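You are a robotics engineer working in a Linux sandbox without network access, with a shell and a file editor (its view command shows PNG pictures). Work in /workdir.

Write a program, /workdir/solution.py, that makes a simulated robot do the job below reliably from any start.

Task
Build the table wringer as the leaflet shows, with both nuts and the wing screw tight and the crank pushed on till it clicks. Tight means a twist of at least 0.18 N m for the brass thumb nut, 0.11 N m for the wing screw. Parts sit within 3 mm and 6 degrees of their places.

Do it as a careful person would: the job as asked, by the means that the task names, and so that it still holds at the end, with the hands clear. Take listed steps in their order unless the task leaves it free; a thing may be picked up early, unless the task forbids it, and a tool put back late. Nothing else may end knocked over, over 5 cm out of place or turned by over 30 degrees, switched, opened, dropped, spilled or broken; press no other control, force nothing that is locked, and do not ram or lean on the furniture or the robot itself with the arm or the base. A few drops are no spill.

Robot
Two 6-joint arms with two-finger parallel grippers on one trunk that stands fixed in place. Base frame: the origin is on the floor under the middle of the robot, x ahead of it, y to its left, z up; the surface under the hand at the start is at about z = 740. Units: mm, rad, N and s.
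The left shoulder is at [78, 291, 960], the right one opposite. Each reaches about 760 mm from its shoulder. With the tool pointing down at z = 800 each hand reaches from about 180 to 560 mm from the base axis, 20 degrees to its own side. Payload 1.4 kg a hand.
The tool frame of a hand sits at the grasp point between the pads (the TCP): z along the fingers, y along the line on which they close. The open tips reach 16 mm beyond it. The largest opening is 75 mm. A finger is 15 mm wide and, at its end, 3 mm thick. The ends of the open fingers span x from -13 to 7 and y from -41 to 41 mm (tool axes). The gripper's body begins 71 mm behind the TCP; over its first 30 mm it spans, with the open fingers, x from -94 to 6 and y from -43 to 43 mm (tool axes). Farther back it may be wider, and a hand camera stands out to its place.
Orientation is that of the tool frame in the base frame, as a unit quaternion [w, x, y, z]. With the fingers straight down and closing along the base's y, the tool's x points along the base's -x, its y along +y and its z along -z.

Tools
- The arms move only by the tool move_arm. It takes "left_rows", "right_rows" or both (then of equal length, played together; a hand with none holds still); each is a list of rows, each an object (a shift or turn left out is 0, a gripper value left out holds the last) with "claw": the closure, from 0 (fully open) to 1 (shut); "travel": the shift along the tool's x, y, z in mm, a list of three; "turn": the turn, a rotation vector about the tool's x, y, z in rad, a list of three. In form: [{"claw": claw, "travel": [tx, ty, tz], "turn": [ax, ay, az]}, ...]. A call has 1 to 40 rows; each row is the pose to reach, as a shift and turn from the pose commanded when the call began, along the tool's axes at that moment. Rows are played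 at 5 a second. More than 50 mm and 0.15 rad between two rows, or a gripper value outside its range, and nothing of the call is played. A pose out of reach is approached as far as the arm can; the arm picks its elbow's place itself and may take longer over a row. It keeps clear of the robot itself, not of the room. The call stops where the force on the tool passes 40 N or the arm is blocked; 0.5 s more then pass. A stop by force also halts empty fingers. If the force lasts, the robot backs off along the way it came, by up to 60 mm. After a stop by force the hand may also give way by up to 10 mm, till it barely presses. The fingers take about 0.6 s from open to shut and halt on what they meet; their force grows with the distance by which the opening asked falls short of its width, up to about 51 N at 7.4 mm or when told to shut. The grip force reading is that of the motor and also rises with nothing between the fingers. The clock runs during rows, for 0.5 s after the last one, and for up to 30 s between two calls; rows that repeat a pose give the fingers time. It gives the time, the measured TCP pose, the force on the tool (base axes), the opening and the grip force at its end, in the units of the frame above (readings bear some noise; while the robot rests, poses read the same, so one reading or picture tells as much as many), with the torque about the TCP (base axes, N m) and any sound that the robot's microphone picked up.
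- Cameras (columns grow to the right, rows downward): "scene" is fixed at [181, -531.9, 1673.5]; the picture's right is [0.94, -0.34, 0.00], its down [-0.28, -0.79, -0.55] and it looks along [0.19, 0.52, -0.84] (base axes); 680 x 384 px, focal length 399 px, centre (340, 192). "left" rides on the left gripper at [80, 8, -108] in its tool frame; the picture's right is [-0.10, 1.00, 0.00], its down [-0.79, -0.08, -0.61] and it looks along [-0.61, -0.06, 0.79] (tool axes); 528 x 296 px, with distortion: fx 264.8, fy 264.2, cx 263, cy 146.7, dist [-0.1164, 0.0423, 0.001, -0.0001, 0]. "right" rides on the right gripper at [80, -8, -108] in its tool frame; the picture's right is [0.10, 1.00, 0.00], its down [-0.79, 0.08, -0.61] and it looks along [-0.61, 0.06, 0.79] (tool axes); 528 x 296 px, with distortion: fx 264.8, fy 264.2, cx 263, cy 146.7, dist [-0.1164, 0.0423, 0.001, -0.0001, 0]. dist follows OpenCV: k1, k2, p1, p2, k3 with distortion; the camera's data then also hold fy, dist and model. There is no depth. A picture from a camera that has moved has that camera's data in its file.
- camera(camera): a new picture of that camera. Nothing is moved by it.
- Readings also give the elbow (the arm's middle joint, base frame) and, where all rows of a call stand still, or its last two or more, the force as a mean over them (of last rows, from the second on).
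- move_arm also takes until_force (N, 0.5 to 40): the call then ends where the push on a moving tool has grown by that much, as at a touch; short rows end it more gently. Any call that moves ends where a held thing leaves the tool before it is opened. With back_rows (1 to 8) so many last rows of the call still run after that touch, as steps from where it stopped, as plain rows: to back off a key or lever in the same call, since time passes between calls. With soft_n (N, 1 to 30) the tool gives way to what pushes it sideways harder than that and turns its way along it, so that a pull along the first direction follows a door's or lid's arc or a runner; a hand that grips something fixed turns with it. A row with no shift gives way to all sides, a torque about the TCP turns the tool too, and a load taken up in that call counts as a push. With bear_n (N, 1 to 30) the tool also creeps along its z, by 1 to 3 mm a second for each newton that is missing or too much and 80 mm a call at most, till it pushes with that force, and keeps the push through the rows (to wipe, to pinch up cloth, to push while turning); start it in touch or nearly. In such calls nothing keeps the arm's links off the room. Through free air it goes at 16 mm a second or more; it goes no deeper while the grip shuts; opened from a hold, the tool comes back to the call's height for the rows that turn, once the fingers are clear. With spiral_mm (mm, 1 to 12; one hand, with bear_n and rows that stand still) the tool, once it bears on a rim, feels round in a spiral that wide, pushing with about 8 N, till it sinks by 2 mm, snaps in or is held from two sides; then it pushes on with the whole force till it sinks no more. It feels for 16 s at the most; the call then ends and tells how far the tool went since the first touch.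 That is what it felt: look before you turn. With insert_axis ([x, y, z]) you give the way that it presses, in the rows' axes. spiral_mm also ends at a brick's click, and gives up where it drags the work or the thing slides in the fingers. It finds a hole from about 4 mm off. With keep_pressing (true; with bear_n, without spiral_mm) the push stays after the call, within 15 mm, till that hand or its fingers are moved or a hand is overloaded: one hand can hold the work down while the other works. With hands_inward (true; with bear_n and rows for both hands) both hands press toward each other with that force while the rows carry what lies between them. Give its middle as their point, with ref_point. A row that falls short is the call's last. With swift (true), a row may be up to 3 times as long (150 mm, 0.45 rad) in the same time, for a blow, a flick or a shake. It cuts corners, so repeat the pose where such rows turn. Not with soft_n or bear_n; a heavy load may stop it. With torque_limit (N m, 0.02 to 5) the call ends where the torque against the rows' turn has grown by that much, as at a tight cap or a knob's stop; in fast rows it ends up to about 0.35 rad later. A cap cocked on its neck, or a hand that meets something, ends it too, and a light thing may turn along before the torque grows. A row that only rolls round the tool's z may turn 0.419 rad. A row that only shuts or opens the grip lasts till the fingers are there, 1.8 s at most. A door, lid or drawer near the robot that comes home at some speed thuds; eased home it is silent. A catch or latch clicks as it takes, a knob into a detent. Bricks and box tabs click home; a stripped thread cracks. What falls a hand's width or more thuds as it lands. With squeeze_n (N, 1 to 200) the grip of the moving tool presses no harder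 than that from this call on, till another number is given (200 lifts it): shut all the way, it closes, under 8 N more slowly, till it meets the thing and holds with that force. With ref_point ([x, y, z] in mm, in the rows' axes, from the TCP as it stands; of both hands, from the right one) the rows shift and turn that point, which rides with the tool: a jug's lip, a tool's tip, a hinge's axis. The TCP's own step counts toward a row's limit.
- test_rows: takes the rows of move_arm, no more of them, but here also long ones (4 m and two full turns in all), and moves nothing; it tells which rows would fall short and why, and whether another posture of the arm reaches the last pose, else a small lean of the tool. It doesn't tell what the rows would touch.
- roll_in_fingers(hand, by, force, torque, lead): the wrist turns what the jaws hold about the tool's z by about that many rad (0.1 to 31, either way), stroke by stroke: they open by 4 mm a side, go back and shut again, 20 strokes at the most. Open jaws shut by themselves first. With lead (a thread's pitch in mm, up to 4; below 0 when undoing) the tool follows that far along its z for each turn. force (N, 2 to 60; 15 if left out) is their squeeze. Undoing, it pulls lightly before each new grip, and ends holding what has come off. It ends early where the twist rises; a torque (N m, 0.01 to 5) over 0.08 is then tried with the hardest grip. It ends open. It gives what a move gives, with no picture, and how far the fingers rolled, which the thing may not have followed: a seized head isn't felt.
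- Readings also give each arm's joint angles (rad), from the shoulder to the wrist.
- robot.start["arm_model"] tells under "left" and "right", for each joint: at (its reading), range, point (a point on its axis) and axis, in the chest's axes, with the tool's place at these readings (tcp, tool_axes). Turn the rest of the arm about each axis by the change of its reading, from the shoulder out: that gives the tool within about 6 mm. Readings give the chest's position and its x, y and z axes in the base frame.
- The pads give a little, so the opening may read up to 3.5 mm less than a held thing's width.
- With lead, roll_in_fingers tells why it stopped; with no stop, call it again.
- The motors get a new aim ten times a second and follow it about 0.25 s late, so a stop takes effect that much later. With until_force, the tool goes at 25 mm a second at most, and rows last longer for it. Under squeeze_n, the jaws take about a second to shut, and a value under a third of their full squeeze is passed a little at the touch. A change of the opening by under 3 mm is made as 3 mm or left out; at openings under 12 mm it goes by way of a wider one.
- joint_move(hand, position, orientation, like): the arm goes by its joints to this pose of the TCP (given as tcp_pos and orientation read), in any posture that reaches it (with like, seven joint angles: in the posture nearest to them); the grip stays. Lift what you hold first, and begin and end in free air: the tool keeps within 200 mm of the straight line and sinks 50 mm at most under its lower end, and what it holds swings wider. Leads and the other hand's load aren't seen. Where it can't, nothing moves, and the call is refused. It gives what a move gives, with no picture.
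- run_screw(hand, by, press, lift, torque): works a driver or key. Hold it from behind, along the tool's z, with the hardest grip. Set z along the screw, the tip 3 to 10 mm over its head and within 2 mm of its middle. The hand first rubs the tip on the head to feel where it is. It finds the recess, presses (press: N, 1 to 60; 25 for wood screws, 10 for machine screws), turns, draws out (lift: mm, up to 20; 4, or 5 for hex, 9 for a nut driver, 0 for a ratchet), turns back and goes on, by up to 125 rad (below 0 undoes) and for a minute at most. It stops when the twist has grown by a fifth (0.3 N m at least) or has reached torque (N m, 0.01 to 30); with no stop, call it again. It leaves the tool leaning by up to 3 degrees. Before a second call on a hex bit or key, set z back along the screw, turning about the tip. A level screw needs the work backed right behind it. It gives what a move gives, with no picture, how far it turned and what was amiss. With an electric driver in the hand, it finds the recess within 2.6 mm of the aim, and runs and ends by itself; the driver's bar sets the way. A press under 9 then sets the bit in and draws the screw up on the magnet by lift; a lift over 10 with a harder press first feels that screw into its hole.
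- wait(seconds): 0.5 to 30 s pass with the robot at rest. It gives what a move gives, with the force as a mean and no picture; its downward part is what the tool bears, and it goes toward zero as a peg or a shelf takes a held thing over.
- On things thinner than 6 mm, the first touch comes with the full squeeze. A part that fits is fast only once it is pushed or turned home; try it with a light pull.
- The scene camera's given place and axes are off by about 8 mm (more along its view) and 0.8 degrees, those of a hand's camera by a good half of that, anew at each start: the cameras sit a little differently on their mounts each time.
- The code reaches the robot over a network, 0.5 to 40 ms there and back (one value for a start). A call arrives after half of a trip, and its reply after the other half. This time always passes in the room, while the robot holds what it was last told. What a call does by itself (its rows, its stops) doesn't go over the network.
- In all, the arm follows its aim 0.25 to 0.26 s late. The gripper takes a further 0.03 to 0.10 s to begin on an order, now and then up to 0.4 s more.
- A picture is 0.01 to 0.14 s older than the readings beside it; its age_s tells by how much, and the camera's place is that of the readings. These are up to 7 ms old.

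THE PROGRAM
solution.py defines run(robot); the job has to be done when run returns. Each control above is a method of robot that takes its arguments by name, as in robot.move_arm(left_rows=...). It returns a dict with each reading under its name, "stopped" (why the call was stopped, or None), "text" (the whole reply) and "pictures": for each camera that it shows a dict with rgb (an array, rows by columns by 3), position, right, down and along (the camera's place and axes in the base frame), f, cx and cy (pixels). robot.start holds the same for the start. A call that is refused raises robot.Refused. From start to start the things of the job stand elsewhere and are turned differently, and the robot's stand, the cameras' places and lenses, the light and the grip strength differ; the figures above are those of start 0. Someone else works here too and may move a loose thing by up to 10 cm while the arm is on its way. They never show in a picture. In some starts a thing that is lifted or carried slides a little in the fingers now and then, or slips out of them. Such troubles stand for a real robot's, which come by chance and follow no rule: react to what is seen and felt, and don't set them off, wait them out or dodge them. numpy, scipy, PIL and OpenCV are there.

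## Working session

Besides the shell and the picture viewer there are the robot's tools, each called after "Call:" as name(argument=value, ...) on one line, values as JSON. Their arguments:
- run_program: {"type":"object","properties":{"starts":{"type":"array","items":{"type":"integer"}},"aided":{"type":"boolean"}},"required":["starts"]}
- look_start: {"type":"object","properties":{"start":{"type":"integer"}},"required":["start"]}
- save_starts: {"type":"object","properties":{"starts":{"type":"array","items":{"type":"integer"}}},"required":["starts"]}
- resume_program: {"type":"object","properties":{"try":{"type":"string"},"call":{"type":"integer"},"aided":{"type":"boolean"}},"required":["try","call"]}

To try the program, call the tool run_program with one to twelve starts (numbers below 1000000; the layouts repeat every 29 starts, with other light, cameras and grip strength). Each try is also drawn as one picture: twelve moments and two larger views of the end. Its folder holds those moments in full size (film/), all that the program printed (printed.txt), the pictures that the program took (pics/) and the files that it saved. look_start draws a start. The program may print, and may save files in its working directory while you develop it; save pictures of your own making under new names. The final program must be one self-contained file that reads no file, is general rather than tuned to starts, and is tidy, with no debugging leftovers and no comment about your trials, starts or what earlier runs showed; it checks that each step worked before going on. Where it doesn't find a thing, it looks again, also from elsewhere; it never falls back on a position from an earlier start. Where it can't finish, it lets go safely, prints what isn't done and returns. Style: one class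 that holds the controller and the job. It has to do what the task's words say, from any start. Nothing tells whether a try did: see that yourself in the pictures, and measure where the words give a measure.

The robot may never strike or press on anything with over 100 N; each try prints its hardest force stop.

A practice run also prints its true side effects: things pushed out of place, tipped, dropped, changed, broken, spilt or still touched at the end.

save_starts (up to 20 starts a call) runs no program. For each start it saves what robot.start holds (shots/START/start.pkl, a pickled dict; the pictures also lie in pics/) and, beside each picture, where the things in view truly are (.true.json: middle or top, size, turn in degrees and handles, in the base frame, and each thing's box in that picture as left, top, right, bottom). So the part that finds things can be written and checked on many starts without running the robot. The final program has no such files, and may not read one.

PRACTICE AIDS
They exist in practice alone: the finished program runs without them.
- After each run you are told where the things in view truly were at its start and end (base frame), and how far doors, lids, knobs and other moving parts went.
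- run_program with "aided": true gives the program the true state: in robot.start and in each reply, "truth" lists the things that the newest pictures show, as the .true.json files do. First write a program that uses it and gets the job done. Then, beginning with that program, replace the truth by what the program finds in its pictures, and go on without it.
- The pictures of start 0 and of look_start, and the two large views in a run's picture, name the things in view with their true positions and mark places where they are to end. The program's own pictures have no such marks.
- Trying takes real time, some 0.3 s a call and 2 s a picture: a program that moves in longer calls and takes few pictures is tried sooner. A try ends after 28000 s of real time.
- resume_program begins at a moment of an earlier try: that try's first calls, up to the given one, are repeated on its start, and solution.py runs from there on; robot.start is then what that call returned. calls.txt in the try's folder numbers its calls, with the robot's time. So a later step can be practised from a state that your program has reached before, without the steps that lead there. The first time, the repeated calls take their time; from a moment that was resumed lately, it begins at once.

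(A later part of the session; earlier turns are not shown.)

```bash
cd /workdir && cat src/f_picture.py src/fz_grips.py src/g_filter.py
```

```text
# ---------------------------------------------------------------------------------------------
# Pictures, and fitting models to their edges. T is always the model's pose in the camera's axes.

def picture(raw):
    u, _, v = np.linalg.svd(np.c_[raw["right"], raw["down"], raw["along"]])
    given = shift(raw["position"])
    given[:3, :3] = u @ v
    rgb = np.asarray(raw["rgb"], "f4")
    return Record(rgb=rgb, given=given, size=np.array(rgb.shape[1::-1]),
                  focal=np.array([raw["f"], raw.get("fy", raw["f"])]),
                  centre=np.array([raw["cx"], raw["cy"]]), lens=raw.get("dist", np.zeros(5)),
                  hidden=np.zeros(rgb.shape[:2], bool), odds=None)


def project(pic, points):
    flat_xy = points[..., :2] / np.maximum(points[..., 2:], 1e-3)
    x, y, k = flat_xy[..., 0], flat_xy[..., 1], pic.lens
    r = np.minimum(x * x + y * y, 4)
    gain = 1 + k[0] * r + k[1] * r * r
    bent = np.stack([x * gain + 2 * k[2] * x * y + k[3] * (r + 2 * x * x),
                     y * gain + 2 * k[3] * x * y + k[2] * (r + 2 * y * y)], -1)
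    return bent * pic.focal + pic.centre


def ray(pic, pixels):
    pixels = np.asarray(pixels, float)
    rays = np.concatenate([(pixels - pic.centre) / pic.focal, np.ones_like(pixels[..., :1])], -1)
    for _ in range(6):
        rays[..., :2] += (pixels - project(pic, rays)) / pic.focal
    return rays


def sample(image, pixels):
    at = np.asarray(pixels, "f4").reshape(len(pixels), -1, 2)
    out = cv2.remap(image, at[..., 0], at[..., 1], cv2.INTER_LINEAR,
                    borderMode=cv2.BORDER_REPLICATE)
    return out.reshape(pixels.shape[:-1] + image.shape[2:])


def in_view(pic, points):
    """Which points (in the camera's axes) fall on the picture, clear of the hand."""
    pixels = project(pic, points)
    seen = (points[..., 2] > 20) & ((pixels > 3) & (pixels < pic.size - 4)).all(-1)
    column, row = pixels[seen].round().astype(int).T
    seen[seen] = ~pic.hidden[row, column]
    return seen


def hand_mask(pic, mount, width):
    """The pixels that the hand itself covers."""
    mask = np.zeros(pic.rgb.shape[:2], "u1")
    hulls = [np.array(list(product((-94, 7), (-58, 58), (-63, -90))))]
    for side in (1, -1):
        cuts = finger_cuts(width, side)
        hulls += [np.r_[a, b] for a, b in zip(cuts, cuts[1:])]
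    for hull in hulls:
        pixels = project(pic, apply(inv(mount), np.r_[hull, *((hull + h) / 2 for h in hull)]))
        cv2.fillConvexPoly(mask, cv2.convexHull(pixels.round().astype("i4")), 1)
    return cv2.dilate(mask, cv2.getStructuringElement(cv2.MORPH_ELLIPSE, (7, 7))) > 0


def visible_edges(pic, model, T, others=()):
    """The edge points that should show, and the normals of the edges in the picture."""
    eye = inv(T)[:3, 3]
    X, D = edge_points(model, eye)
    keep = in_view(pic, apply(T, X))
    X, D = X[keep], D[keep]
    sight, depth = X - eye, apply(T, X)[:, 2]
    length, across = norm(sight), np.cross(D, sight)
    aside = unit(across) * (0.45 * depth / pic.focal[0])[:, None]
    rays = np.r_[sight + aside, sight - aside, sight]
    hit, stuff, normal = cast(model, eye, rays)
    own = np.isfinite(hit)
    for other, T2 in others:
        A = inv(T2) @ T
        hit2, stuff2, _ = cast(other, apply(A, eye), rays @ A[:3, :3].T)
        nearer = hit2 < hit
        hit[nearer], own[nearer] = hit2[nearer], False
        stuff = np.where(nearer, stuff2, stuff)
    behind = (np.minimum(hit, 50).reshape(3, -1) - 1) * length
    own, stuff, normal = own.reshape(3, -1), stuff.reshape(3, -1), normal.reshape(3, -1, 3)
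    slack = 1.5 + depth / 200
    keep = ((behind[2] > -0.6) & (norm(across) > 0.25 * length) & (behind[:2].min(0) > -2 * slack)
            & (own[:2] & (behind[:2] < 3 * slack)).any(0)
            & ((stuff[0] != stuff[1]) | ((normal[0] * normal[1]).sum(1) < 0.85)
               | (abs(behind[0] - behind[1]) > 6 * slack)))
    X, D = X[keep], D[keep]
    pixels = project(pic, apply(T, X))
    tangent = project(pic, apply(T, X + 0.1 * D)) - pixels
    normals = unit(tangent[:, ::-1] * (1, -1))
    normals *= np.sign(((project(pic, apply(T, X + aside[keep])) - pixels) * normals).sum(1))[:, None]
    light = (stuff[:2, keep] == "rim") * 1 - (stuff[:2, keep] == "hole")
    sharp = (stuff[0] != stuff[1])[keep] & ((stuff[:2, keep] != "wall").all(0) | light.any(0))
    return Record(points=X, pixels=pixels, normals=normals, sharp=sharp, rise=light[0] - light[1],
                  weights=np.minimum(norm(tangent) * model.step * 10 / 3, 1))


def colour_steps(pic, edges, reach):
    """Offsets along the normals, and sizes, of the three strongest steps in colour."""
    s = np.arange(-reach - 2, reach + 2.01, 0.5)
    line = edges.pixels[:, None] + edges.normals[:, None] * s[:, None]
    tangent = edges.normals[:, None, ::-1] * (1, -1)
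    colours = sum(sample(pic.rgb, line + tangent * k) for k in (-1, 0, 1)) / 3
    change = colours[:, 3:] - colours[:, :-3]
    step = norm(change) * (change.sum(-1) * edges.rise[:, None] >= 0)
    step[:, 1:-1] = (step[:, 2:] + 2 * step[:, 1:-1] + step[:, :-2]) / 4
    before, here, after = step[:, :-2], step[:, 1:-1], step[:, 2:]
    size = np.where((here > before) & (here >= after) & (here > 7), here, 0)
    offset = s[4:-1] - 0.75 + 0.25 * (after - before) / np.maximum(2 * here - before - after, 1e-6)
    best = np.argsort(-size, 1)[:, :3]
    return np.take_along_axis(offset, best, 1), np.take_along_axis(size, best, 1)


def edge_jacobian(pic, T, edges):
    """How the edge points move along their normals with a twist in the model's axes."""
    Y = apply(T, edges.points)
    moved = project(pic, Y + 0.05 * T[:3, :3].T[:, None]) - project(pic, Y)
    slope = (moved * edges.normals).sum(-1).T / 0.05
    return np.c_[slope, np.cross(edges.points, slope)]


def fit_edges(pic, model, expected, spread, others=(), start=None, reaches=(4, 2.5)):
    """Fits a model that is expected at a pose, with a covariance in its own axes.

    Gives the pose, the share of the edges that were found, and the picture's information."""
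    T, prior = expected if start is None else start, np.linalg.inv(spread)
    for reach in reaches:
        edges = visible_edges(pic, model, T, others)
        if len(edges.points) < 8:
            return Record(T=T, share=0.0, count=0, info=np.zeros((6, 6)), edges=edges)
        offsets, sizes = colour_steps(pic, edges, reach)
        merit = np.minimum(sizes / 30, 1) * np.sqrt(sizes / np.maximum(sizes[:, :1], 1e-6))
        for width in np.geomspace(0.8 * reach, max(0.25 * reach, 0.6), 5):
            moved = ((project(pic, apply(T, edges.points)) - edges.pixels) * edges.normals).sum(1)
            misses = offsets - moved[:, None]
            weights = merit / (1 + (misses / width) ** 2) ** 2
            best = np.arange(len(moved)), weights.argmax(1)
            miss, weight = misses[best], weights[best] * edges.weights * 0.5 / width ** 2
            J = edge_jacobian(pic, T, edges)
            info = J.T @ (J * weight[:, None])
            pull = J.T @ (weight * miss) - prior @ untwist(inv(expected) @ T)
            T = T @ twist(np.linalg.solve(info + prior, pull))
    edges.found, edges.miss, edges.weight = (abs(miss) < 1.0) & (weight > 0), miss, weight
    share = np.average(edges.found, weights=edges.weights * (1 + 2 * edges.sharp))
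    return Record(T=T, share=share, count=edges.weights.sum(), info=info, edges=edges)


# The edges of a finger that its own camera sees: both ends (x, y beyond the pad, z), the number
# of points, and on which side the finger lies.
FINGER_EDGES = (((6.55, 2.7, 15.7), (6.56, 7.5, -11.5), 8, 1),
                ((6.56, 7.5, -11.5), (6.76, 23.1, -49.3), 14, 1),
                ((6.3, 0.1, 15.7), (-4.4, 0.1, 15.6), 4, -1),
                ((-4.4, 0.1, 15.6), (-17.0, 0.1, 1.7), 8, -1),
                ((-17.0, 0.1, 1.7), (-40.4, 1.7, -24.3), 10, -1))


def finger_edges(pic, mounts, width):
    """The pixels of the fingers' outlines for a stack of mounts, and the outward normals."""
    points, steps = [], []
    for side, (a, b, count, sense) in product((1, -1), FINGER_EDGES):
        a, b = (np.multiply(end, (1, side, 1)) + (0, side * width / 2, 0) for end in (a, b))
        points.append(a + np.outer((np.arange(count) + 0.5) / count, b - a))
        steps.append(np.tile(0.1 * unit(b - a) * side * sense, (count, 1)))
    points, steps = np.concatenate(points), np.concatenate(steps)
    pixels = project(pic, apply(inv(mounts), points))
    tangent = project(pic, apply(inv(mounts[0]), points + steps)) - pixels[0]
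    return pixels, unit(tangent[:, ::-1] * (1, -1))


def fit_mount(hand, shots):
    """The camera's pose in the tool's axes, from (picture, opening) pairs that show the fingers."""
    usual = twist(CAMERA_MOUNT[hand])
    greys = [pic.rgb.mean(2) for pic, _ in shots]

    def mounts(v):
        return shift(v[..., :3]) @ usual @ twist(v * (0, 0, 0, 1, 1, 1))

    x, widths = np.zeros(6), [width for _, width in shots]
    for cell, count in ((2.0, 7), (0.7, 3)):
        trial = x + np.stack(grid(*[np.arange(-count, count + 1) * cell] * 3, 0, 0, 0), 1)
        score = 0
        for (pic, _), grey, width in zip(shots, greys, widths):
            pixels, normals = finger_edges(pic, mounts(trial), width)
            step = sample(grey, pixels + 1.5 * cell * normals) - sample(
                grey, pixels - 1.5 * cell * normals)
            score = score + np.clip(step, -40, 40).sum(1)
        x = trial[score.argmax()]
    prior = np.diag([0.05] * 3 + [(0.3 * DEG) ** -2] * 3)
    nudge = np.array([0.01] * 3 + [1e-4] * 3)
    for reach in (4, 4, 3, 3, 2, 2, 2):
        info, pull, found = prior.copy(), -prior @ x, []
        s = np.arange(-reach - 1.5, reach + 1.51, 0.25)
        for (pic, _), grey, width in zip(shots, greys, widths):
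            pixels, normals = finger_edges(pic, mounts(x + np.r_[[0 * x], np.diag(nudge)]), width)
            profile = sample(grey, pixels[0][:, None] + normals[:, None] * s[:, None])
            rise, at = profile[:, 6:] - profile[:, :-6], s[3:-3]
            peak = rise.max(1)
            top = np.maximum(rise - peak[:, None] / 2, 0) * (abs(at - at[rise.argmax(1), None]) < 1.6)
            miss = (top * at).sum(1) / np.maximum(top.sum(1), 1e-6)
            weight = 2 * np.clip((peak - 10) / 20, 0, 1) / (1 + (4 * miss / reach) ** 2)
            J = ((pixels[1:] - pixels[0]) * normals).sum(-1).T / nudge
            info, pull = info + J.T @ (J * weight[:, None]), pull + J.T @ (weight * miss)
            found.append(np.mean(weight > 0.5))
        x = x + np.linalg.solve(info, pull)
    return mounts(x), np.mean(found)


# Colours against the table's: log of red over green, log of blue over green, log of brightness.
COLOURS = {
    "green": ((-0.38, -0.16, -1.4), (-0.54, -0.12, -0.75), (-0.3, -0.04, -0.4)),
    "red": ((0.8, -0.06, -1.2), (0.8, 0.02, -0.5), (0.4, 0.06, -0.05)),
    "blue": ((-0.2, 0.25, -1.1), (-0.18, 0.3, -0.45), (-0.1, 0.22, 0.05)),
    "black": ((0, 0.02, -2.1), (-0.02, 0.03, -1.5), (-0.05, 0.11, -1.0)),
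    "brass": ((0.24, -0.6, -1.3), (0.24, -0.7, -0.85), (0.18, -0.52, -0.5), (0.13, -0.33, 0)),
    "yellow": ((0.14, -0.85, -0.87), (0.11, -0.69, -0.34), (0.08, -0.45, -0.05)),
    "wood": ((0.19, -0.32, -0.85), (0.17, -0.25, -0.33), (0.12, -0.16, 0)),
    "beech": ((0.35, -0.37, -1.05), (0.3, -0.3, -0.45), (0.22, -0.16, -0.1)),
    "steel": ((-0.02, 0.02, -0.85), (-0.03, 0.06, -0.35), (-0.02, 0.11, 0.1)),
    "hole": ((0.1, -0.05, -2.2), (0.2, -0.35, -1.5), (0, 0, -1.3)),
    "white": ((0, 0.07, 0.42), (0.01, 0.03, 0.25), (0, 0.1, 0.14)),
    "paper": ((0, 0.08, 0.35), (0, 0.06, 0.1)),
}


def colour_odds(pic, ground):
    """For each stuff, a map of how much likelier it is than the table.

    `ground` marks the pixels that should mostly show the table."""
    logs = np.log(cv2.GaussianBlur(pic.rgb, (0, 0), 0.7) + 8)
    tone = np.stack([logs[..., 0] - logs[..., 1], logs[..., 2] - logs[..., 1], logs.mean(2)], -1)
    rows, columns = np.mgrid[:pic.size[1], :pic.size[0]]
    u, v = (columns - pic.centre[0]) / 264, (rows - pic.centre[1]) / 264
    terms = np.stack([1 + 0 * u, u, v, u * u + v * v], -1).astype("f4")
    pick = (ground if ground.sum() > 2000 else ~pic.hidden) & (rows % 3 == 0) & (columns % 3 == 0)
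    tones, rows = tone[pick], terms[pick]
    slack = np.array([0.025, 0.03, 0.15])
    seeds = tones[::max(len(tones) // 80, 1)]
    alike = norm((tones - seeds[:, None]) / slack) < 1.2
    table = np.r_[[seeds[alike.sum(1).argmax()]], np.zeros((3, 3))]
    for _ in range(4):
        good = norm((tones - rows @ table) / slack) < 1.5
        A = rows[good]
        table = np.linalg.solve(A.T @ A + np.diag([1e-6, 10, 10, 10]), A.T @ tones[good])
    tone -= terms @ table.astype("f4")

    def likeness(mean, spread):
        return np.exp(-0.5 * (((tone - np.float32(mean)) / np.float32(spread)) ** 2).sum(-1))

    likes = {stuff: np.max([likeness(c, (0.05 + 0.2 * abs(c[0]), 0.06 + 0.18 * abs(c[1]),
                                         0.3 if c[2] < 0.05 else 0.17)) for c in colours], 0)
             for stuff, colours in COLOURS.items()}
    bare = np.maximum(3 * likeness((0, 0, 0), (0.035, 0.04, 0.1)),
                      0.7 * likeness((0, -0.03, -0.3), (0.04, 0.05, 0.2)))
    rest = np.log(bare + 0.02 + 0.12 * np.max(list(likes.values()), 0))
    return {stuff: np.clip(np.log(like + 0.02) - rest, -2, 2) for stuff, like in likes.items()}


def paint(pic, model, T, border=0):
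    """A small image of the model's piece numbers (-1 for none), and its place in the picture."""
    order = np.argsort(-norm(apply(T, model.middles)))
    hulls = {}
    for k in order:
        corners = model.pieces[k].corners
        if model.radii[k] > 120:
            corners = np.concatenate([corners + (c - corners) * f for c in corners
                                      for f in (0, 0.25, 0.5)])
        points = apply(T, corners)
        points = points[points[:, 2] > 15]
        if len(points) > 2:
            hulls[k] = np.clip(project(pic, points), -150, pic.size + 150)
    if not hulls:
        return np.full((1, 1), -1, "i2"), np.array([-99, -99])
    pixels = np.concatenate(list(hulls.values()))
    origin = np.floor(pixels.min(0)).astype(int) - border
    image = np.full(np.ceil(pixels.max(0) - origin).astype(int)[::-1] + border + 1, -1, "i2")
    for k, hull in hulls.items():
        hull = hull - origin
        hull -= 0.35 * unit(hull - hull.mean(0))
        cv2.fillConvexPoly(image, cv2.convexHull((8 * hull).round().astype("i4")), int(k), shift=3)
    return image, origin


def cut_out(image, origin, shape):
    """A window of an image, with zeros where it lies outside."""
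    place = np.float32([[1, 0, -origin[0]], [0, 1, -origin[1]]])
    return cv2.warpAffine(image, place, (int(shape[1]), int(shape[0])), flags=cv2.INTER_NEAREST)


def match_colours(pic, free, model, T, window):
    """Slides a model over the picture's free pixels, by up to `window`, to where its colours are.

    Gives the pose there, the summed and the mean odds, and the share of it that is in sight."""
    image, origin = paint(pic, model, T, 4)
    stuffs, body = model.stuffs[image], (image >= 0).astype("f4")
    corner, shape = origin - window, np.add(image.shape, 2 * window)
    free = cut_out(free, corner, shape)
    rim = cv2.dilate(body, np.ones((9, 9))) - cv2.dilate(body, np.ones((3, 3)))
    gain = np.zeros((2 * window + 1,) * 2, "f4")
    for stuff in set(model.stuffs) & set(COLOURS):
        odds = cut_out(pic.odds[stuff], corner, shape) * free
        gain += cv2.matchTemplate(odds, (stuffs == stuff).astype("f4"), cv2.TM_CCORR)
        if stuff == model.stuffs[0] and stuff != "steel":
            gain -= cv2.matchTemplate(np.maximum(odds, 0), rim, cv2.TM_CCORR)
    row, column = np.unravel_index(gain.argmax(), gain.shape)
    area = (free[row:row + image.shape[0], column:column + image.shape[1]] * body).sum()
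    middle = origin + np.array(image.shape[::-1]) / 2
    a, b = unit(ray(pic, [middle, middle + (column - window, row - window)]))
    return Record(T=twist(np.r_[0, 0, 0, np.cross(a, b)]) @ T, gain=gain.max(), area=area,
                  colour=gain.max() / max(area, 20), sight=area / max(body.sum(), 1))


# ---------------------------------------------------------------------------------------------
# How each part may be gripped, and where it belongs.

def grips(points, yaws, tilts, width, depth=9.0, leans=(0,), best=10):
    """Tool poses in a part's axes that pinch it `depth` beyond the TCP; angles in degrees."""
    k, yaw, tilt, lean = grid(range(len(points)), yaws, tilts, leans)
    at = np.array(points, float)[k]
    poses = (shift(at) @ spin("z", yaw * DEG) @ spin("x", lean * DEG) @ spin("y", -tilt * DEG)
             @ DOWN @ shift(0, 0, -depth))
    return Record(poses=poses, width=width, tilts=tilt, leans=lean,
                  costs=((tilt - best) / 45) ** 2 + (at[:, 0] / 50) ** 2 + abs(lean) / 30)


TILTS = (-30, -20, -10, 0, 10, 20, 30, 38, 45)
ROLLER_GRIPS = grips([(x, 0, 0) for x in (-45, -30, -15, 0, 15, 30, 45)], (0, 180), TILTS, 44, 4)
GRIPS = {
    "pan": grips([(x, 48.6, 13) for x in (-43, -20, 0, 20, 43)], (0, 180), TILTS[1:], 2.7),
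    "bearing": grips([(0, 0, 15)], (90,), TILTS, 25.2, best=0),
    "wooden roller": ROLLER_GRIPS,
    "top roller": ROLLER_GRIPS,
    "block": grips([(0, 0, 21)], (90,), TILTS, 25.2),
    "spring": grips([(0, 0, 19)], (0,), TILTS, 12, 6),
    "beam": grips([(x, 0, 12) for x in (-20, 0, 20)], (0,), TILTS, 54, 7),
    "collar": grips([(0, 0, 10.5)], (0,), TILTS[1:], 19, 9.5),
    "nut": grips([(0, 0, 13)], (0,), TILTS[1:], 26.7, 7),
    "screw": grips([(0, 0, 51.5)], (90,), (-90, -70, -50, -42, 0, 42, 50, 70, 90), 49, best=0),
    "board": grips([(x, 0, 10.5) for x in (-20, 0, 20)], (0,), TILTS[1:], 50, 9.5),
    "guide": grips([(0, 0, 15)], (0,), TILTS, 20.2, 7),
    "crank": grips([(15.2, 28, 0)], (90, -90), TILTS, 6.3),
}
LEANING = grips([(x, 0, 6) for x in (-15, 0, 15)], (0,), (0, 15, 30, 45), 50, 4, (-32, -25, 25, 32))
GRIPS["board"] = Record(**{key: value if key == "width" else np.r_[value, vars(LEANING)[key]]
                           for key, value in vars(GRIPS["board"]).items()})

# The motions that leave a part as it was.
HALF_TURNS, ANY_TURN = spin("z", np.array([0, np.pi])), spin("z", np.arange(24) * 15 * DEG)
ROLLS = spin("x", np.array([0, -15, 15, -30, 30]) * DEG)
ALIKE = {"wooden roller": ROLLS, "top roller": ROLLS, "crank": np.eye(4)[None],
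         "collar": ANY_TURN, "nut": ANY_TURN, "guide": ANY_TURN}


def seat(kind, x, y, z, touch, free, drops=(0,)):
    """A part's place in the frame. It may first touch at the height `touch`, is clear of all
    at the height `free`, and may be let go up to so far above its place."""
    return Record(kind=kind, pose=shift(x, y, z), touch=touch - z, free=free - z, drops=drops,
                  axis=np.array([0, 0, 1.0]))


STEPS = [
    [seat("pan", 0, 0, 12, 116, 185, (0, 8, 16, 25))],
    [seat("bearing", 100 * s, 0, 56, 173, 226, (20, 30, 40, 50, 60, 70)) for s in SIGNS],
    [seat("wooden roller", 0, 0, 78, 195, 232, (0, 8))],
    [seat("top roller", 0, 0, 122, 195, 232)],
    [seat("block", 100 * s, 0, 122, 173, 226, (12, 18, 26)) for s in SIGNS],
    [seat("spring", 0, 0, 142, 173, 222)],
    [seat("beam", 0, 0, 173, 217.5, 232)],
    [seat("collar", *stud, 189, 217.5, 232) for stud in STUDS],
    [seat("nut", *stud, 201, 217.5, 232) for stud in STUDS],
    [seat("screw", 0, 0, 162, 193.1, 208)],
    [seat("board", 0, PIN_Y, 86, 97, 112), seat("board", 0, -PIN_Y, 86, 116, 131)],
    [seat("guide", PIN_X * s, -PIN_Y, 98, 116, 131) for s in SIGNS],
    [Record(kind="crank", pose=shift(120, 0, 78) @ spin("x", -90 * DEG), touch=17, free=37,
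            drops=(0,), axis=np.array([1.0, 0, 0]))],
]

# The things to be found, the larger ones first, and the first views of each hand.
GROUPS = [{"leaflet": 1}, {"beam": 1, "pan": 1, "wooden roller": 1, "spring": 1}, {"top roller": 1},
          {"board": 2, "crank": 1},
          {"holder": 1, "screw": 1, "block": 2, "bearing": 2, "nut": 2, "guide": 2, "collar": 2}]
VIEWS = [(240, 480, 1020, 20, 3), (330, 480, 1060, 15, 15), (330, 400, 1025, 85, 0),
         (330, 200, 1025, 60, 0), (330, 120, 1060, -15, 15), (240, 130, 1020, -20, 3),
         (330, 330, 1025, -80, 0), (300, 520, 1020, -60, 0)]


class Wringer:
    """The controller of both arms, and the job."""

    def __init__(self, robot):
        self.robot, self.reply = robot, robot.start
        count = len(ARM_SPREAD)
        self.cov = np.diag(np.tile(ARM_SPREAD ** 2, 2))
        self.arm_slot = {"left": slice(0, count), "right": slice(count, 2 * count)}
        self.errors = {hand: ARM_USUAL.copy() for hand in HANDS}
        self.seen_at = {hand: np.zeros(6) for hand in HANDS}
        self.order = {hand: self.reading(hand) for hand in HANDS}
        self.opening = dict.fromkeys(HANDS, OPEN)
        self.load = dict.fromkeys(HANDS)
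        self.mount, self.given, self.lens = {}, {}, {}
        self.things, self.frame, self.table = [], None, None
        self.random = np.random.default_rng(0)

    # -- what is known: the errors of the arms and the places of the things --------------------

    def add_thing(self, kind, pose, spread=(8.0, 0.1)):
        thing = Record(kind=kind, model=SHAPES[kind], pose=pose, slot=len(self.cov), hand=None,
                       seat=None, lost=False)
        self.cov = np.pad(self.cov, (0, 3))
        self.things.append(thing)
        self.doubt(thing, *spread)
        return thing

    def doubt(self, thing, mm, rad):
        """Keeps the thing's pose as a guess that is only this good."""
        slot = slice(thing.slot, thing.slot + 3)
        self.cov[slot] = self.cov[:, slot] = 0
        self.cov[slot, slot] = np.diag([mm ** 2, mm ** 2, rad ** 2])

    def forget_local(self, hand, q):
        """The local part of an arm's error holds only near the posture where it was seen."""
        keep = np.exp(-norm(q - self.seen_at[hand]) / 0.5)
        self.seen_at[hand] = q
        rows = np.arange(len(self.cov))[self.arm_slot[hand]][LOCAL]
        self.errors[hand][LOCAL] *= keep
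        self.cov[rows] *= keep
        self.cov[:, rows] *= keep
        self.cov[rows, rows] += (1 - keep ** 2) * ARM_SPREAD[LOCAL] ** 2

    def eye(self, pic):
        return true_tool(pic.hand, pic.q, self.errors[pic.hand]) @ self.mount[pic.hand]

    def expect(self, pic, thing):
        """The thing's pose in the camera's axes, and its derivative by the filter's state."""
        self.forget_local(pic.hand, pic.q)
        nudges = 1e-3 * ARM_SPREAD
        errors = self.errors[pic.hand] + np.r_[[0 * nudges], np.diag(nudges)]
        T = inv(true_tool(pic.hand, pic.q, errors) @ self.mount[pic.hand]) @ thing.pose
        H = np.zeros((6, len(self.cov)))
        H[:, self.arm_slot[pic.hand]] = untwist(inv(T[0]) @ T[1:]).T / nudges
        H[:3, thing.slot:thing.slot + 2] = thing.pose[:2, :3].T
        H[3:, thing.slot + 2] = thing.pose[2, :3]
        return T[0], H

    def occluders(self, pic, thing):
        back = inv(self.eye(pic))
        others = [(o.model, back @ o.pose) for o in self.things
                  if o is not thing and not o.hand and not o.lost]
        load = self.load[pic.hand]
        if load and load is not thing:
            others.append((load.model, inv(self.mount[pic.hand]) @ load.held))
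        return others

    def measure(self, pic, thing, start=None, least=0.55):
        """Fits a resting thing in a picture; a good fit goes into the filter."""
        expected, H = self.expect(pic, thing)
        sight = inv(expected)[:3, 3] - thing.model.middle
        floor = np.diag([0.12 ** 2] * 3 + [(0.08 * DEG) ** 2] * 3)
        floor[:3, :3] += np.outer(sight, sight) * 0.003 ** 2
        spread = H @ self.cov @ H.T + floor
        blur = np.sqrt(np.trace(spread[:3, :3]) + np.trace(spread[3:, 3:]) * thing.model.radius ** 2 / 3)
        reach = np.clip(1.5 * blur * pic.focal[0] / norm(sight), 3, 10 if start is None else 6)
        reaches = [r for r in (reach, 0.55 * reach) if r > 2.5] + [2.5]
        fit = fit_edges(pic, thing.model, expected, spread, self.occluders(pic, thing), start, reaches)
        miss = untwist(inv(expected) @ fit.T)
        fit.surprise = miss @ np.linalg.solve(spread, miss)
        fit.good = fit.share >= least and fit.count >= 12 and fit.surprise < 60
        if fit.good:
            damp = np.linalg.inv(2 * np.eye(6) + fit.info @ floor)
            info, pull = damp @ fit.info, damp @ (fit.info + np.linalg.inv(spread)) @ miss
            gain = self.cov @ H.T @ np.linalg.inv(np.eye(6) + info @ (spread - floor))
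            self.cov -= gain @ info @ H @ self.cov
            self.cov = (self.cov + self.cov.T) / 2
            self.correct(gain @ pull)
        return fit

    def correct(self, change):
        for hand in HANDS:
            self.errors[hand] += change[self.arm_slot[hand]]
        for thing in self.things:
            dx, dy, turn = change[thing.slot:thing.slot + 3]
            thing.pose = shift(dx, dy, 0) @ about(thing.pose[:3, 3], spin("z", turn)) @ thing.pose
```

```bash
cd /workdir && cat src/h_find.py src/i_motion.py
```

```text
    # -- finding things by their colours and shapes ---------------------------------------------

    def on_level(self, pic, pixels, z):
        """The points at height z that pixels show."""
        eye = self.eye(pic)
        rays = ray(pic, pixels) @ eye[:3, :3].T
        return eye[:3, 3] + rays * (z - eye[2, 3]) / np.minimum(rays[..., 2:], -1e-3)

    def free_pixels(self, pic, but=None):
        """The pixels that neither the hand nor a known thing explains."""
        if pic.odds is None:
            coarse = np.stack(np.meshgrid(*(np.arange(4, n, 8) for n in pic.size)), -1)
            points = self.on_level(pic, coarse, TABLE)
            inside = (abs(points[..., 0] - 470) < 230) & (abs(points[..., 1]) < 560)
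            ground = cv2.resize(inside.astype("u1"), tuple(pic.size), interpolation=cv2.INTER_NEAREST)
            pic.odds = colour_odds(pic, (ground > 0) & ~pic.hidden)
        taken = np.zeros(pic.hidden.shape, "u1")
        for model, T in self.occluders(pic, but):
            if but is None or norm(apply(T, model.middle)) < norm(
                    apply(inv(self.eye(pic)) @ but.pose, but.model.middle)) + 30:
                image, origin = paint(pic, model, T)
                taken |= cut_out((image >= 0).astype("u1"), -origin, taken.shape)
        return (~pic.hidden & (cv2.dilate(taken, np.ones((3, 3))) == 0)).astype("f4")

    def slide(self, pic, free, kind, poses, window):
        """The best of some poses, moved along the table to where the thing's colours are."""
        model, eye = SHAPES[kind], self.eye(pic)
        matches = [match_colours(pic, free, model, inv(eye) @ pose, window) for pose in poses]
        best = int(np.argmax([m.gain for m in matches]))
        match, middle = matches[best], apply(poses[best], model.middle)
        target = self.on_level(pic, project(pic, apply(match.T, model.middle)), middle[2])
        match.pose = shift(target - middle) @ poses[best]
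        return match

    def guesses(self, pic, free, kind, tried):
        """Poses at which a thing of this kind may lie, from the patches of its colour."""
        model, folds, eye = SHAPES[kind], FOLDS.get(kind, 2), self.eye(pic)
        lying = LYING.get(kind, np.eye(4))
        middle = apply(lying, model.middle)
        stuff = "hole" if kind == "collar" else model.stuffs[0]
        mask = ((pic.odds[stuff] > 0.3) & (free > 0)).astype("u1")
        if kind != "collar":
            mask = cv2.morphologyEx(mask, cv2.MORPH_CLOSE, np.ones((3 if model.radius < 200 else 15,) * 2))
        _, _, stats, centres = cv2.connectedComponentsWithStats(mask)
        for area, centre in zip(stats[1:, cv2.CC_STAT_AREA], centres[1:]):
            point = self.on_level(pic, centre, TABLE + 0.6 * middle[2])
            if area < 6 or not (110 < point[0] < 900 and abs(point[1]) < 760):
                continue
            place = shift(point[0], point[1], TABLE)
            image, _ = paint(pic, model, inv(eye) @ place @ shift(-middle * (1, 1, 0)) @ lying)
            ratio = area / max((model.stuffs[image] == stuff).sum(), 1)
            if not 0.2 < ratio < (8 if kind == "collar" else 3) or any(
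                    norm(point[:2] - old) < 0.35 * model.radius for old in tried):
                continue
            step = np.clip(10 / model.radius, 10 * DEG, 20 * DEG)
            yaws = np.arange(0, 2 * np.pi / folds - 0.01, step) if folds else np.zeros(1)
            if kind == "leaflet":
                yaws = np.arange(-2, 3) * step
            scale = pic.focal[0] / norm(point - eye[:3, 3])
            match = self.slide(pic, free, kind, place @ spin("z", yaws) @ shift(-middle * (1, 1, 0))
                               @ lying, int(0.6 * model.radius * scale) + 3)
            for turns in ((-0.5, 0, 0.5), (-0.25, 0, 0.25)) if folds else ():
                poses = about(apply(match.pose, model.middle), spin("z", np.multiply(turns, step)))
                match = self.slide(pic, free, kind, poses @ match.pose, 6)
            if match.colour > (0 if kind == "collar" else 0.25) and match.sight > 0.3:
                if match.sight > 0.85:
                    tried.append(point[:2])
                yield match.pose

    def judge(self, kind, pose, views):
        """How well a thing at this pose agrees with all pictures, and a bettered pose."""
        model, merits, weights, poses = SHAPES[kind], [], [], []
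        for pic, free in views:
            back = inv(self.eye(pic))
            middle = apply(back @ pose, model.middle)
            if middle[2] < 50 or (abs(project(pic, middle) - pic.centre) > pic.centre + 60).any():
                continue
            scale = pic.focal[0] / norm(middle)
            match = self.slide(pic, free, kind, [pose], int(8 * scale) + 2)
            if match.sight < (0.7 if model.radius < 40 else 0.3):
                continue
            R = pose[:3, :3]
            spread = np.zeros((6, 6))
            spread[:3, :3] = R.T @ np.diag([9, 9, 0.5]) @ R
            spread[3:, 3:] = R.T @ np.diag([3e-5, 3e-5, 0.01]) @ R
            fit = fit_edges(pic, model, back @ match.pose, spread, self.occluders(pic, None),
                            reaches=(2.5,) if model.radius < 40 else (5, 2.5))
            merits.append(fit.share + 0.3 * min(match.colour + 0.6 * (kind == "collar"), 1.3))
            weights.append((scale * match.sight) ** 3)
            turn = yaw_of(inv(back) @ fit.T @ inv(pose))
            centre = apply(inv(back) @ fit.T, model.middle)
            poses.append(shift((centre - apply(pose, model.middle)) * (1, 1, 0))
                         @ about(apply(pose, model.middle), spin("z", turn)) @ pose)
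        if not merits:
            return 0, pose
        best = np.argmax(np.multiply(merits, weights))
        return (np.dot(merits, weights) + 0.6 * 0.03) / (sum(weights) + 0.03), poses[best]

    def find(self, wanted, pics):
        """Looks for things ({kind: number}) in pictures; gives (kind, pose) of those it finds."""
        views = [(pic, self.free_pixels(pic)) for pic in pics]
        rated = []
        for kind in wanted:
            tried, judged = [], []
            for pose in [pose for view in views for pose in self.guesses(*view, kind, tried)]:
                if not any(self.same(kind, pose, old, 6, 0.15) for old in judged):
                    judged.append(pose)
                    rated.append((*self.judge(kind, pose, views), kind))
        found = []
        for merit, pose, kind in sorted(rated, key=lambda r: -r[0]):
            middle = apply(pose, SHAPES[kind].middle)
            others = found + [(t.kind, t.pose) for t in self.things if not (t.hand or t.lost)]
            crowded = any(distance(SHAPES[k], apply(inv(T), [middle]))[0] < 7
                          or (k == kind and norm(middle - apply(T, SHAPES[k].middle)) < 25)
                          for k, T in others if k != "cradle" or "roller" not in kind)
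            if merit > (0.85 if SHAPES[kind].radius < 60 else 0.7) and not crowded and sum(k == kind for k, _ in found) < wanted[kind]:
                found.append((kind, pose))
        return found

    @staticmethod
    def same(kind, A, B, mm, rad):
        folds = FOLDS.get(kind, 2)
        turn = wrap(yaw_of(A @ inv(B)), 2 * np.pi / folds) if folds else 0
        return norm(A[:3, 3] - B[:3, 3]) < mm and abs(turn) < rad

    def locate(self, pic, thing, least=0.55):
        """Measures a thing; where its place in the picture is unsure, its colours lead the way."""
        expected, H = self.expect(pic, thing)
        middle = apply(expected, thing.model.middle)
        if middle[2] < 30 or not in_view(pic, apply(expected, thing.model.points[::5])).any():
            return Record(good=False, count=0, share=0)
        sigma = np.sqrt(np.trace(H[:3] @ self.cov @ H[:3].T)) * pic.focal[0] / norm(middle)
        start = None
        if sigma > 3:
            free, start = self.free_pixels(pic, thing), expected
            for window in (int(min(2.5 * sigma, 70)), 6):
                start = match_colours(pic, free, thing.model, start, window).T
        return self.measure(pic, thing, start, least)

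    # -- moving: an order is a pose as the motors read it, all other poses are true ones --------

    def call(self, control, **arguments):
        self.reply = getattr(self.robot, control)(**arguments)
        return self.reply

    def reading(self, hand):
        T = shift(self.reply[hand + "_tcp_pos"])
        T[:3, :3] = Rotation.from_quat(np.roll(self.reply[hand + "_orientation"], -1)).as_matrix()
        return T

    def width(self, hand):
        return self.reply[hand + "_width"]

    def truly(self, hand, order):
        return true_tool(hand, inverse(hand, order)[0], self.errors[hand])

    def tool(self, hand):
        return self.truly(hand, self.reading(hand))

    def aim(self, hand, T, rounds=3):
        """The order that brings the tool to a pose."""
        order = T
        for _ in range(rounds):
            q = inverse(hand, order)[0]
            order = T @ inv(true_tool(hand, q, self.errors[hand])) @ forward(hand, q)
        return order

    def reach(self, hand, T):
        return inverse(hand, self.aim(hand, T, 1))[1]

    def play(self, hand, orders, opening=None, hold=2, **options):
        """Plays orders as rows; tells whether they ran to their end."""
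        orders = list(orders) + [orders[-1]] * hold
        while orders:
            steps = untwist(inv(self.order[hand]) @ np.array(orders[:40]))
            count = int(np.argmax(np.r_[norm(steps[:, 3:]) > 2.3, True]))
            rows = [{"travel": v[:3].tolist(), "turn": v[3:].tolist()} for v in steps[:count]]
            if opening is not None:
                self.opening[hand] = opening
                rows[0]["claw"] = float(1 - opening / OPEN)
            if self.call("move_arm", **{hand + "_rows": rows}, **options)["stopped"]:
                self.order[hand] = self.reading(hand)
                return False
            self.order[hand], orders = orders[count - 1], orders[count:]
        return True

    def line(self, start, orders, step):
        """Rows from one order through others, at most `step` apart."""
        rows = [start]
        for order, mm in zip(orders, np.broadcast_to(step, len(orders))):
            v = untwist(inv(rows[-1]) @ order)
            count = max(norm(v[:3]) / mm, norm(v[3:]) / min(0.11, mm / 120), 1)
            rows += list(between(rows[-1], order, int(np.ceil(count))))
        return rows[1:]

    def move(self, hand, poses, step=25.0, **options):
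        """Goes straight through one or more poses."""
        orders = self.aim(hand, np.reshape(poses, (-1, 4, 4)))
        return self.play(hand, self.line(self.order[hand], orders, step), **options)

    def settle(self, hand):
        """In free air the reading tells where the order truly leads."""
        self.order[hand] = between(self.order[hand], self.reading(hand), 2)[0]

    def set_fingers(self, hand, opening, **options):
        self.play(hand, [self.order[hand]], float(np.clip(opening, 0, OPEN)), hold=1, **options)

    def look(self, hand):
        pic = picture(self.robot.camera(camera=hand)["pictures"][hand])
        pic.hand, pic.q = hand, inverse(hand, pic.given @ inv(self.given[hand]))[0]
        pic.hidden = hand_mask(pic, self.mount[hand], self.width(hand))
        return pic

    # -- clearance and paths --------------------------------------------------------------------

    def balls(self, hand, tools, opening):
        """The centres (for each tool pose) and the radii of the balls round a hand and its arm."""
        own, frames = hand_balls(hand, round(opening)), links(hand, inverse(hand, tools)[0])
        arm = np.stack([apply(frames[link], centre) for link, centre, _ in ARM_BALLS], -2)
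        return (np.concatenate([apply(tools, own[:, :3]), arm], -2),
                np.r_[own[:, 3], [radius for *_, radius in ARM_BALLS]])

    def gaps(self, points, but=()):
        """How far points (in groups) are from the things on the table."""
        gap = np.full(points.shape[:-1], FAR)
        low, high = points.min(-2), points.max(-2)
        for thing in self.things:
            if thing.hand or thing.lost or any(thing is other for other in but):
                continue
            corners = apply(thing.pose, thing.model.corners)
            a, b = corners.min(0) - FAR, corners.max(0) + FAR
            rows = np.flatnonzero(((high > a) & (low < b)).all(-1))
            i, j = np.nonzero(((points[rows] > a) & (points[rows] < b)).all(-1))
            near = rows[i], j
            gap[near] = np.minimum(gap[near], distance(thing.model, apply(inv(thing.pose), points[near])))
        return gap

    def clearance(self, hand, tools, opening, but=(), load=None, alone=False):
        """The least gap round the hand, and what it holds, at each of a stack of poses."""
        centres, radii = self.balls(hand, tools, opening)
        if load:
            skin = apply(load.held, load.model.points[::len(load.model.points) // 120 + 1])
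            centres = np.concatenate([centres, apply(tools, skin)], 1)
            radii = np.r_[radii, np.zeros(len(skin))]
        x, y, z = np.moveaxis(centres, -1, 0)
        body = np.min([np.maximum(np.maximum(x - 163, z - 862), abs(y) - 490), np.hypot(x - 30, y) - 70,
                       np.maximum(np.hypot(x - 60, abs(y) - 300) - 75, z - 1040)], 0)
        camera = apply(inv(links(hand, inverse(hand, tools)[0])[0]) @ tools, (87, 0, -117))
        floor = (z - radii).min(1) - TABLE
        gap = np.min([(self.gaps(centres, but) - radii).min(1), 3 * (body - radii).min(1),
                      2 * (norm(camera[:, :2]) - 65), floor + 5 * np.clip(floor - 1, 0, 1)], 0)
        if alone:
            return gap
        others, sizes = self.balls(OTHER[hand], self.tool(OTHER[hand]), OPEN)
        others = others[sizes > 20][None, :, None] - centres[:, None, radii > 20]
        return np.minimum(gap, (norm(others) - 115).min((1, 2)))

    def route(self, hand, goal, wanted):
        """Rows on a clear way to a pose, or None. Two trees of paths grow till they meet."""
        load = self.load[hand]
        opening = self.width(hand) if load else self.opening[hand]
        ends = np.array([self.truly(hand, self.order[hand]), goal])
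        room = self.clearance(hand, ends, opening, load=load)
        start, end = inverse(hand, np.array([self.order[hand], self.aim(hand, goal)]))[0]

        def extend(a, b):
            q = np.linspace(a, b, int(joint_span(a, b) / 18) + 2)[1:]
            tools = true_tool(hand, q, self.errors[hand])
            gap = self.clearance(hand, tools, opening, load=load)
            away = norm(tools[:, None, :3, 3] - ends[:, :3, 3])
            clear = gap >= np.minimum((np.minimum(room, 12) - 2 + 0.15 * away).min(1), wanted)
            return Record(q=q[:np.argmin(np.r_[clear, False])], gap=gap, whole=clear.all())

        trees, path = ([[start]], [[end]]), [start, end] if extend(start, end).whole else None
        for turn, target in enumerate(self.postures(hand, start, end) if path is None else ()):
            for tree in trees[::1 - 2 * (turn % 2)]:
                chain = tree[np.argmin(joint_span(np.array([c[-1] for c in tree]), target))]
                grown = extend(chain[-1], target)
                if not len(grown.q):
                    break
                target = grown.q[-1 if grown.whole else len(grown.q) * 2 // 3]
                tree.append(chain + [target])
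            else:
                if grown.whole:
                    path = trees[0][-1] + trees[1][-1][-2::-1]
                    break
        if path is None:
            return None
        for _ in range(24 * (len(path) > 2)):
            i, j = sorted(self.random.choice(len(path) - 1, 2, replace=False))
            a, b = (path[k] + (path[k + 1] - path[k]) * self.random.random() for k in (i, j))
            if extend(a, b).whole:
                path = path[:i + 1] + [a, b] + path[j + 1:]
        q = np.concatenate([[start]] + [np.linspace(a, b, int(joint_span(a, b) / 12) + 2)[1:]
                                        for a, b in zip(path, path[1:])])
        return self.pace(hand, q, self.clearance(hand, true_tool(hand, q, self.errors[hand]),
                                                 opening, load=load))

    def postures(self, hand, start, end, count=300):
        """Random joint angles above the way between two postures, the first ones near to it."""
        share = np.clip(self.random.uniform(-0.4, 1.4, (count, 1)), 0, 1)
        spread = np.minimum(0.4 + np.arange(count) / 80, 1.6)[:, None]
        noise = self.random.normal(size=(count, 6)) * spread * (40, 40, 0, 0.2, 0.2, 0.35)
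        noise[:, 2] = self.random.uniform(20, 260, count)
        q = inverse(hand, shift(noise[:, :3]) @ forward(hand, start + share * (end - start))
                    @ twist(noise * (0, 0, 0, 1, 1, 1)))[0]
        q[:, 3] = np.minimum(q[:, 3], 1.45)
        return q[inverse(hand, forward(hand, q))[1] > 0.05]

    @staticmethod
    def pace(hand, q, gap):
        """Spreads rows over a path of joint angles, the closer the less room there is."""
        tools = forward(hand, q)
        v = untwist(inv(tools[:-1]) @ tools[1:])
        step = np.clip(1.3 * np.minimum(gap[1:], gap[:-1]), 12, 44)
        rows = np.r_[0, np.cumsum(np.maximum(norm(v[:, :3]) / step, norm(v[:, 3:]) / 0.1) + 1e-6)]
        at = np.linspace(0, rows[-1], int(rows[-1]) + 2)[1:]
        return forward(hand, np.stack([np.interp(at, rows, joint) for joint in q.T], 1))

    def travel(self, hand, goal, opening=None):
        """Goes to a pose in free air; the other hand makes room first."""
        if norm(self.reading(OTHER[hand])[:3, 3] - PARKED[OTHER[hand]][:3, 3]) > 60:
            self.go(OTHER[hand], PARKED[OTHER[hand]])
        self.go(hand, goal, opening)

    def go(self, hand, goal, opening=None):
        """The fingers narrow as the hand sets out, and widen only once it is there."""
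        narrow = None if opening is None else min(opening, self.opening[hand])
        self.opening[hand] = self.opening[hand] if narrow is None else narrow
        for wanted in (20, 12, 6):
            rows = self.route(hand, goal, wanted)
            if rows is not None:
                break
        else:
            raise Setback(f"the {hand} hand finds no clear way")
        if not self.play(hand, self.line(self.order[hand], rows, 48), narrow, 2 * (narrow == opening)):
            raise Setback(f"the {hand} hand was stopped: {self.reply['stopped']}")
        if narrow != opening:
            self.set_fingers(hand, opening)
```

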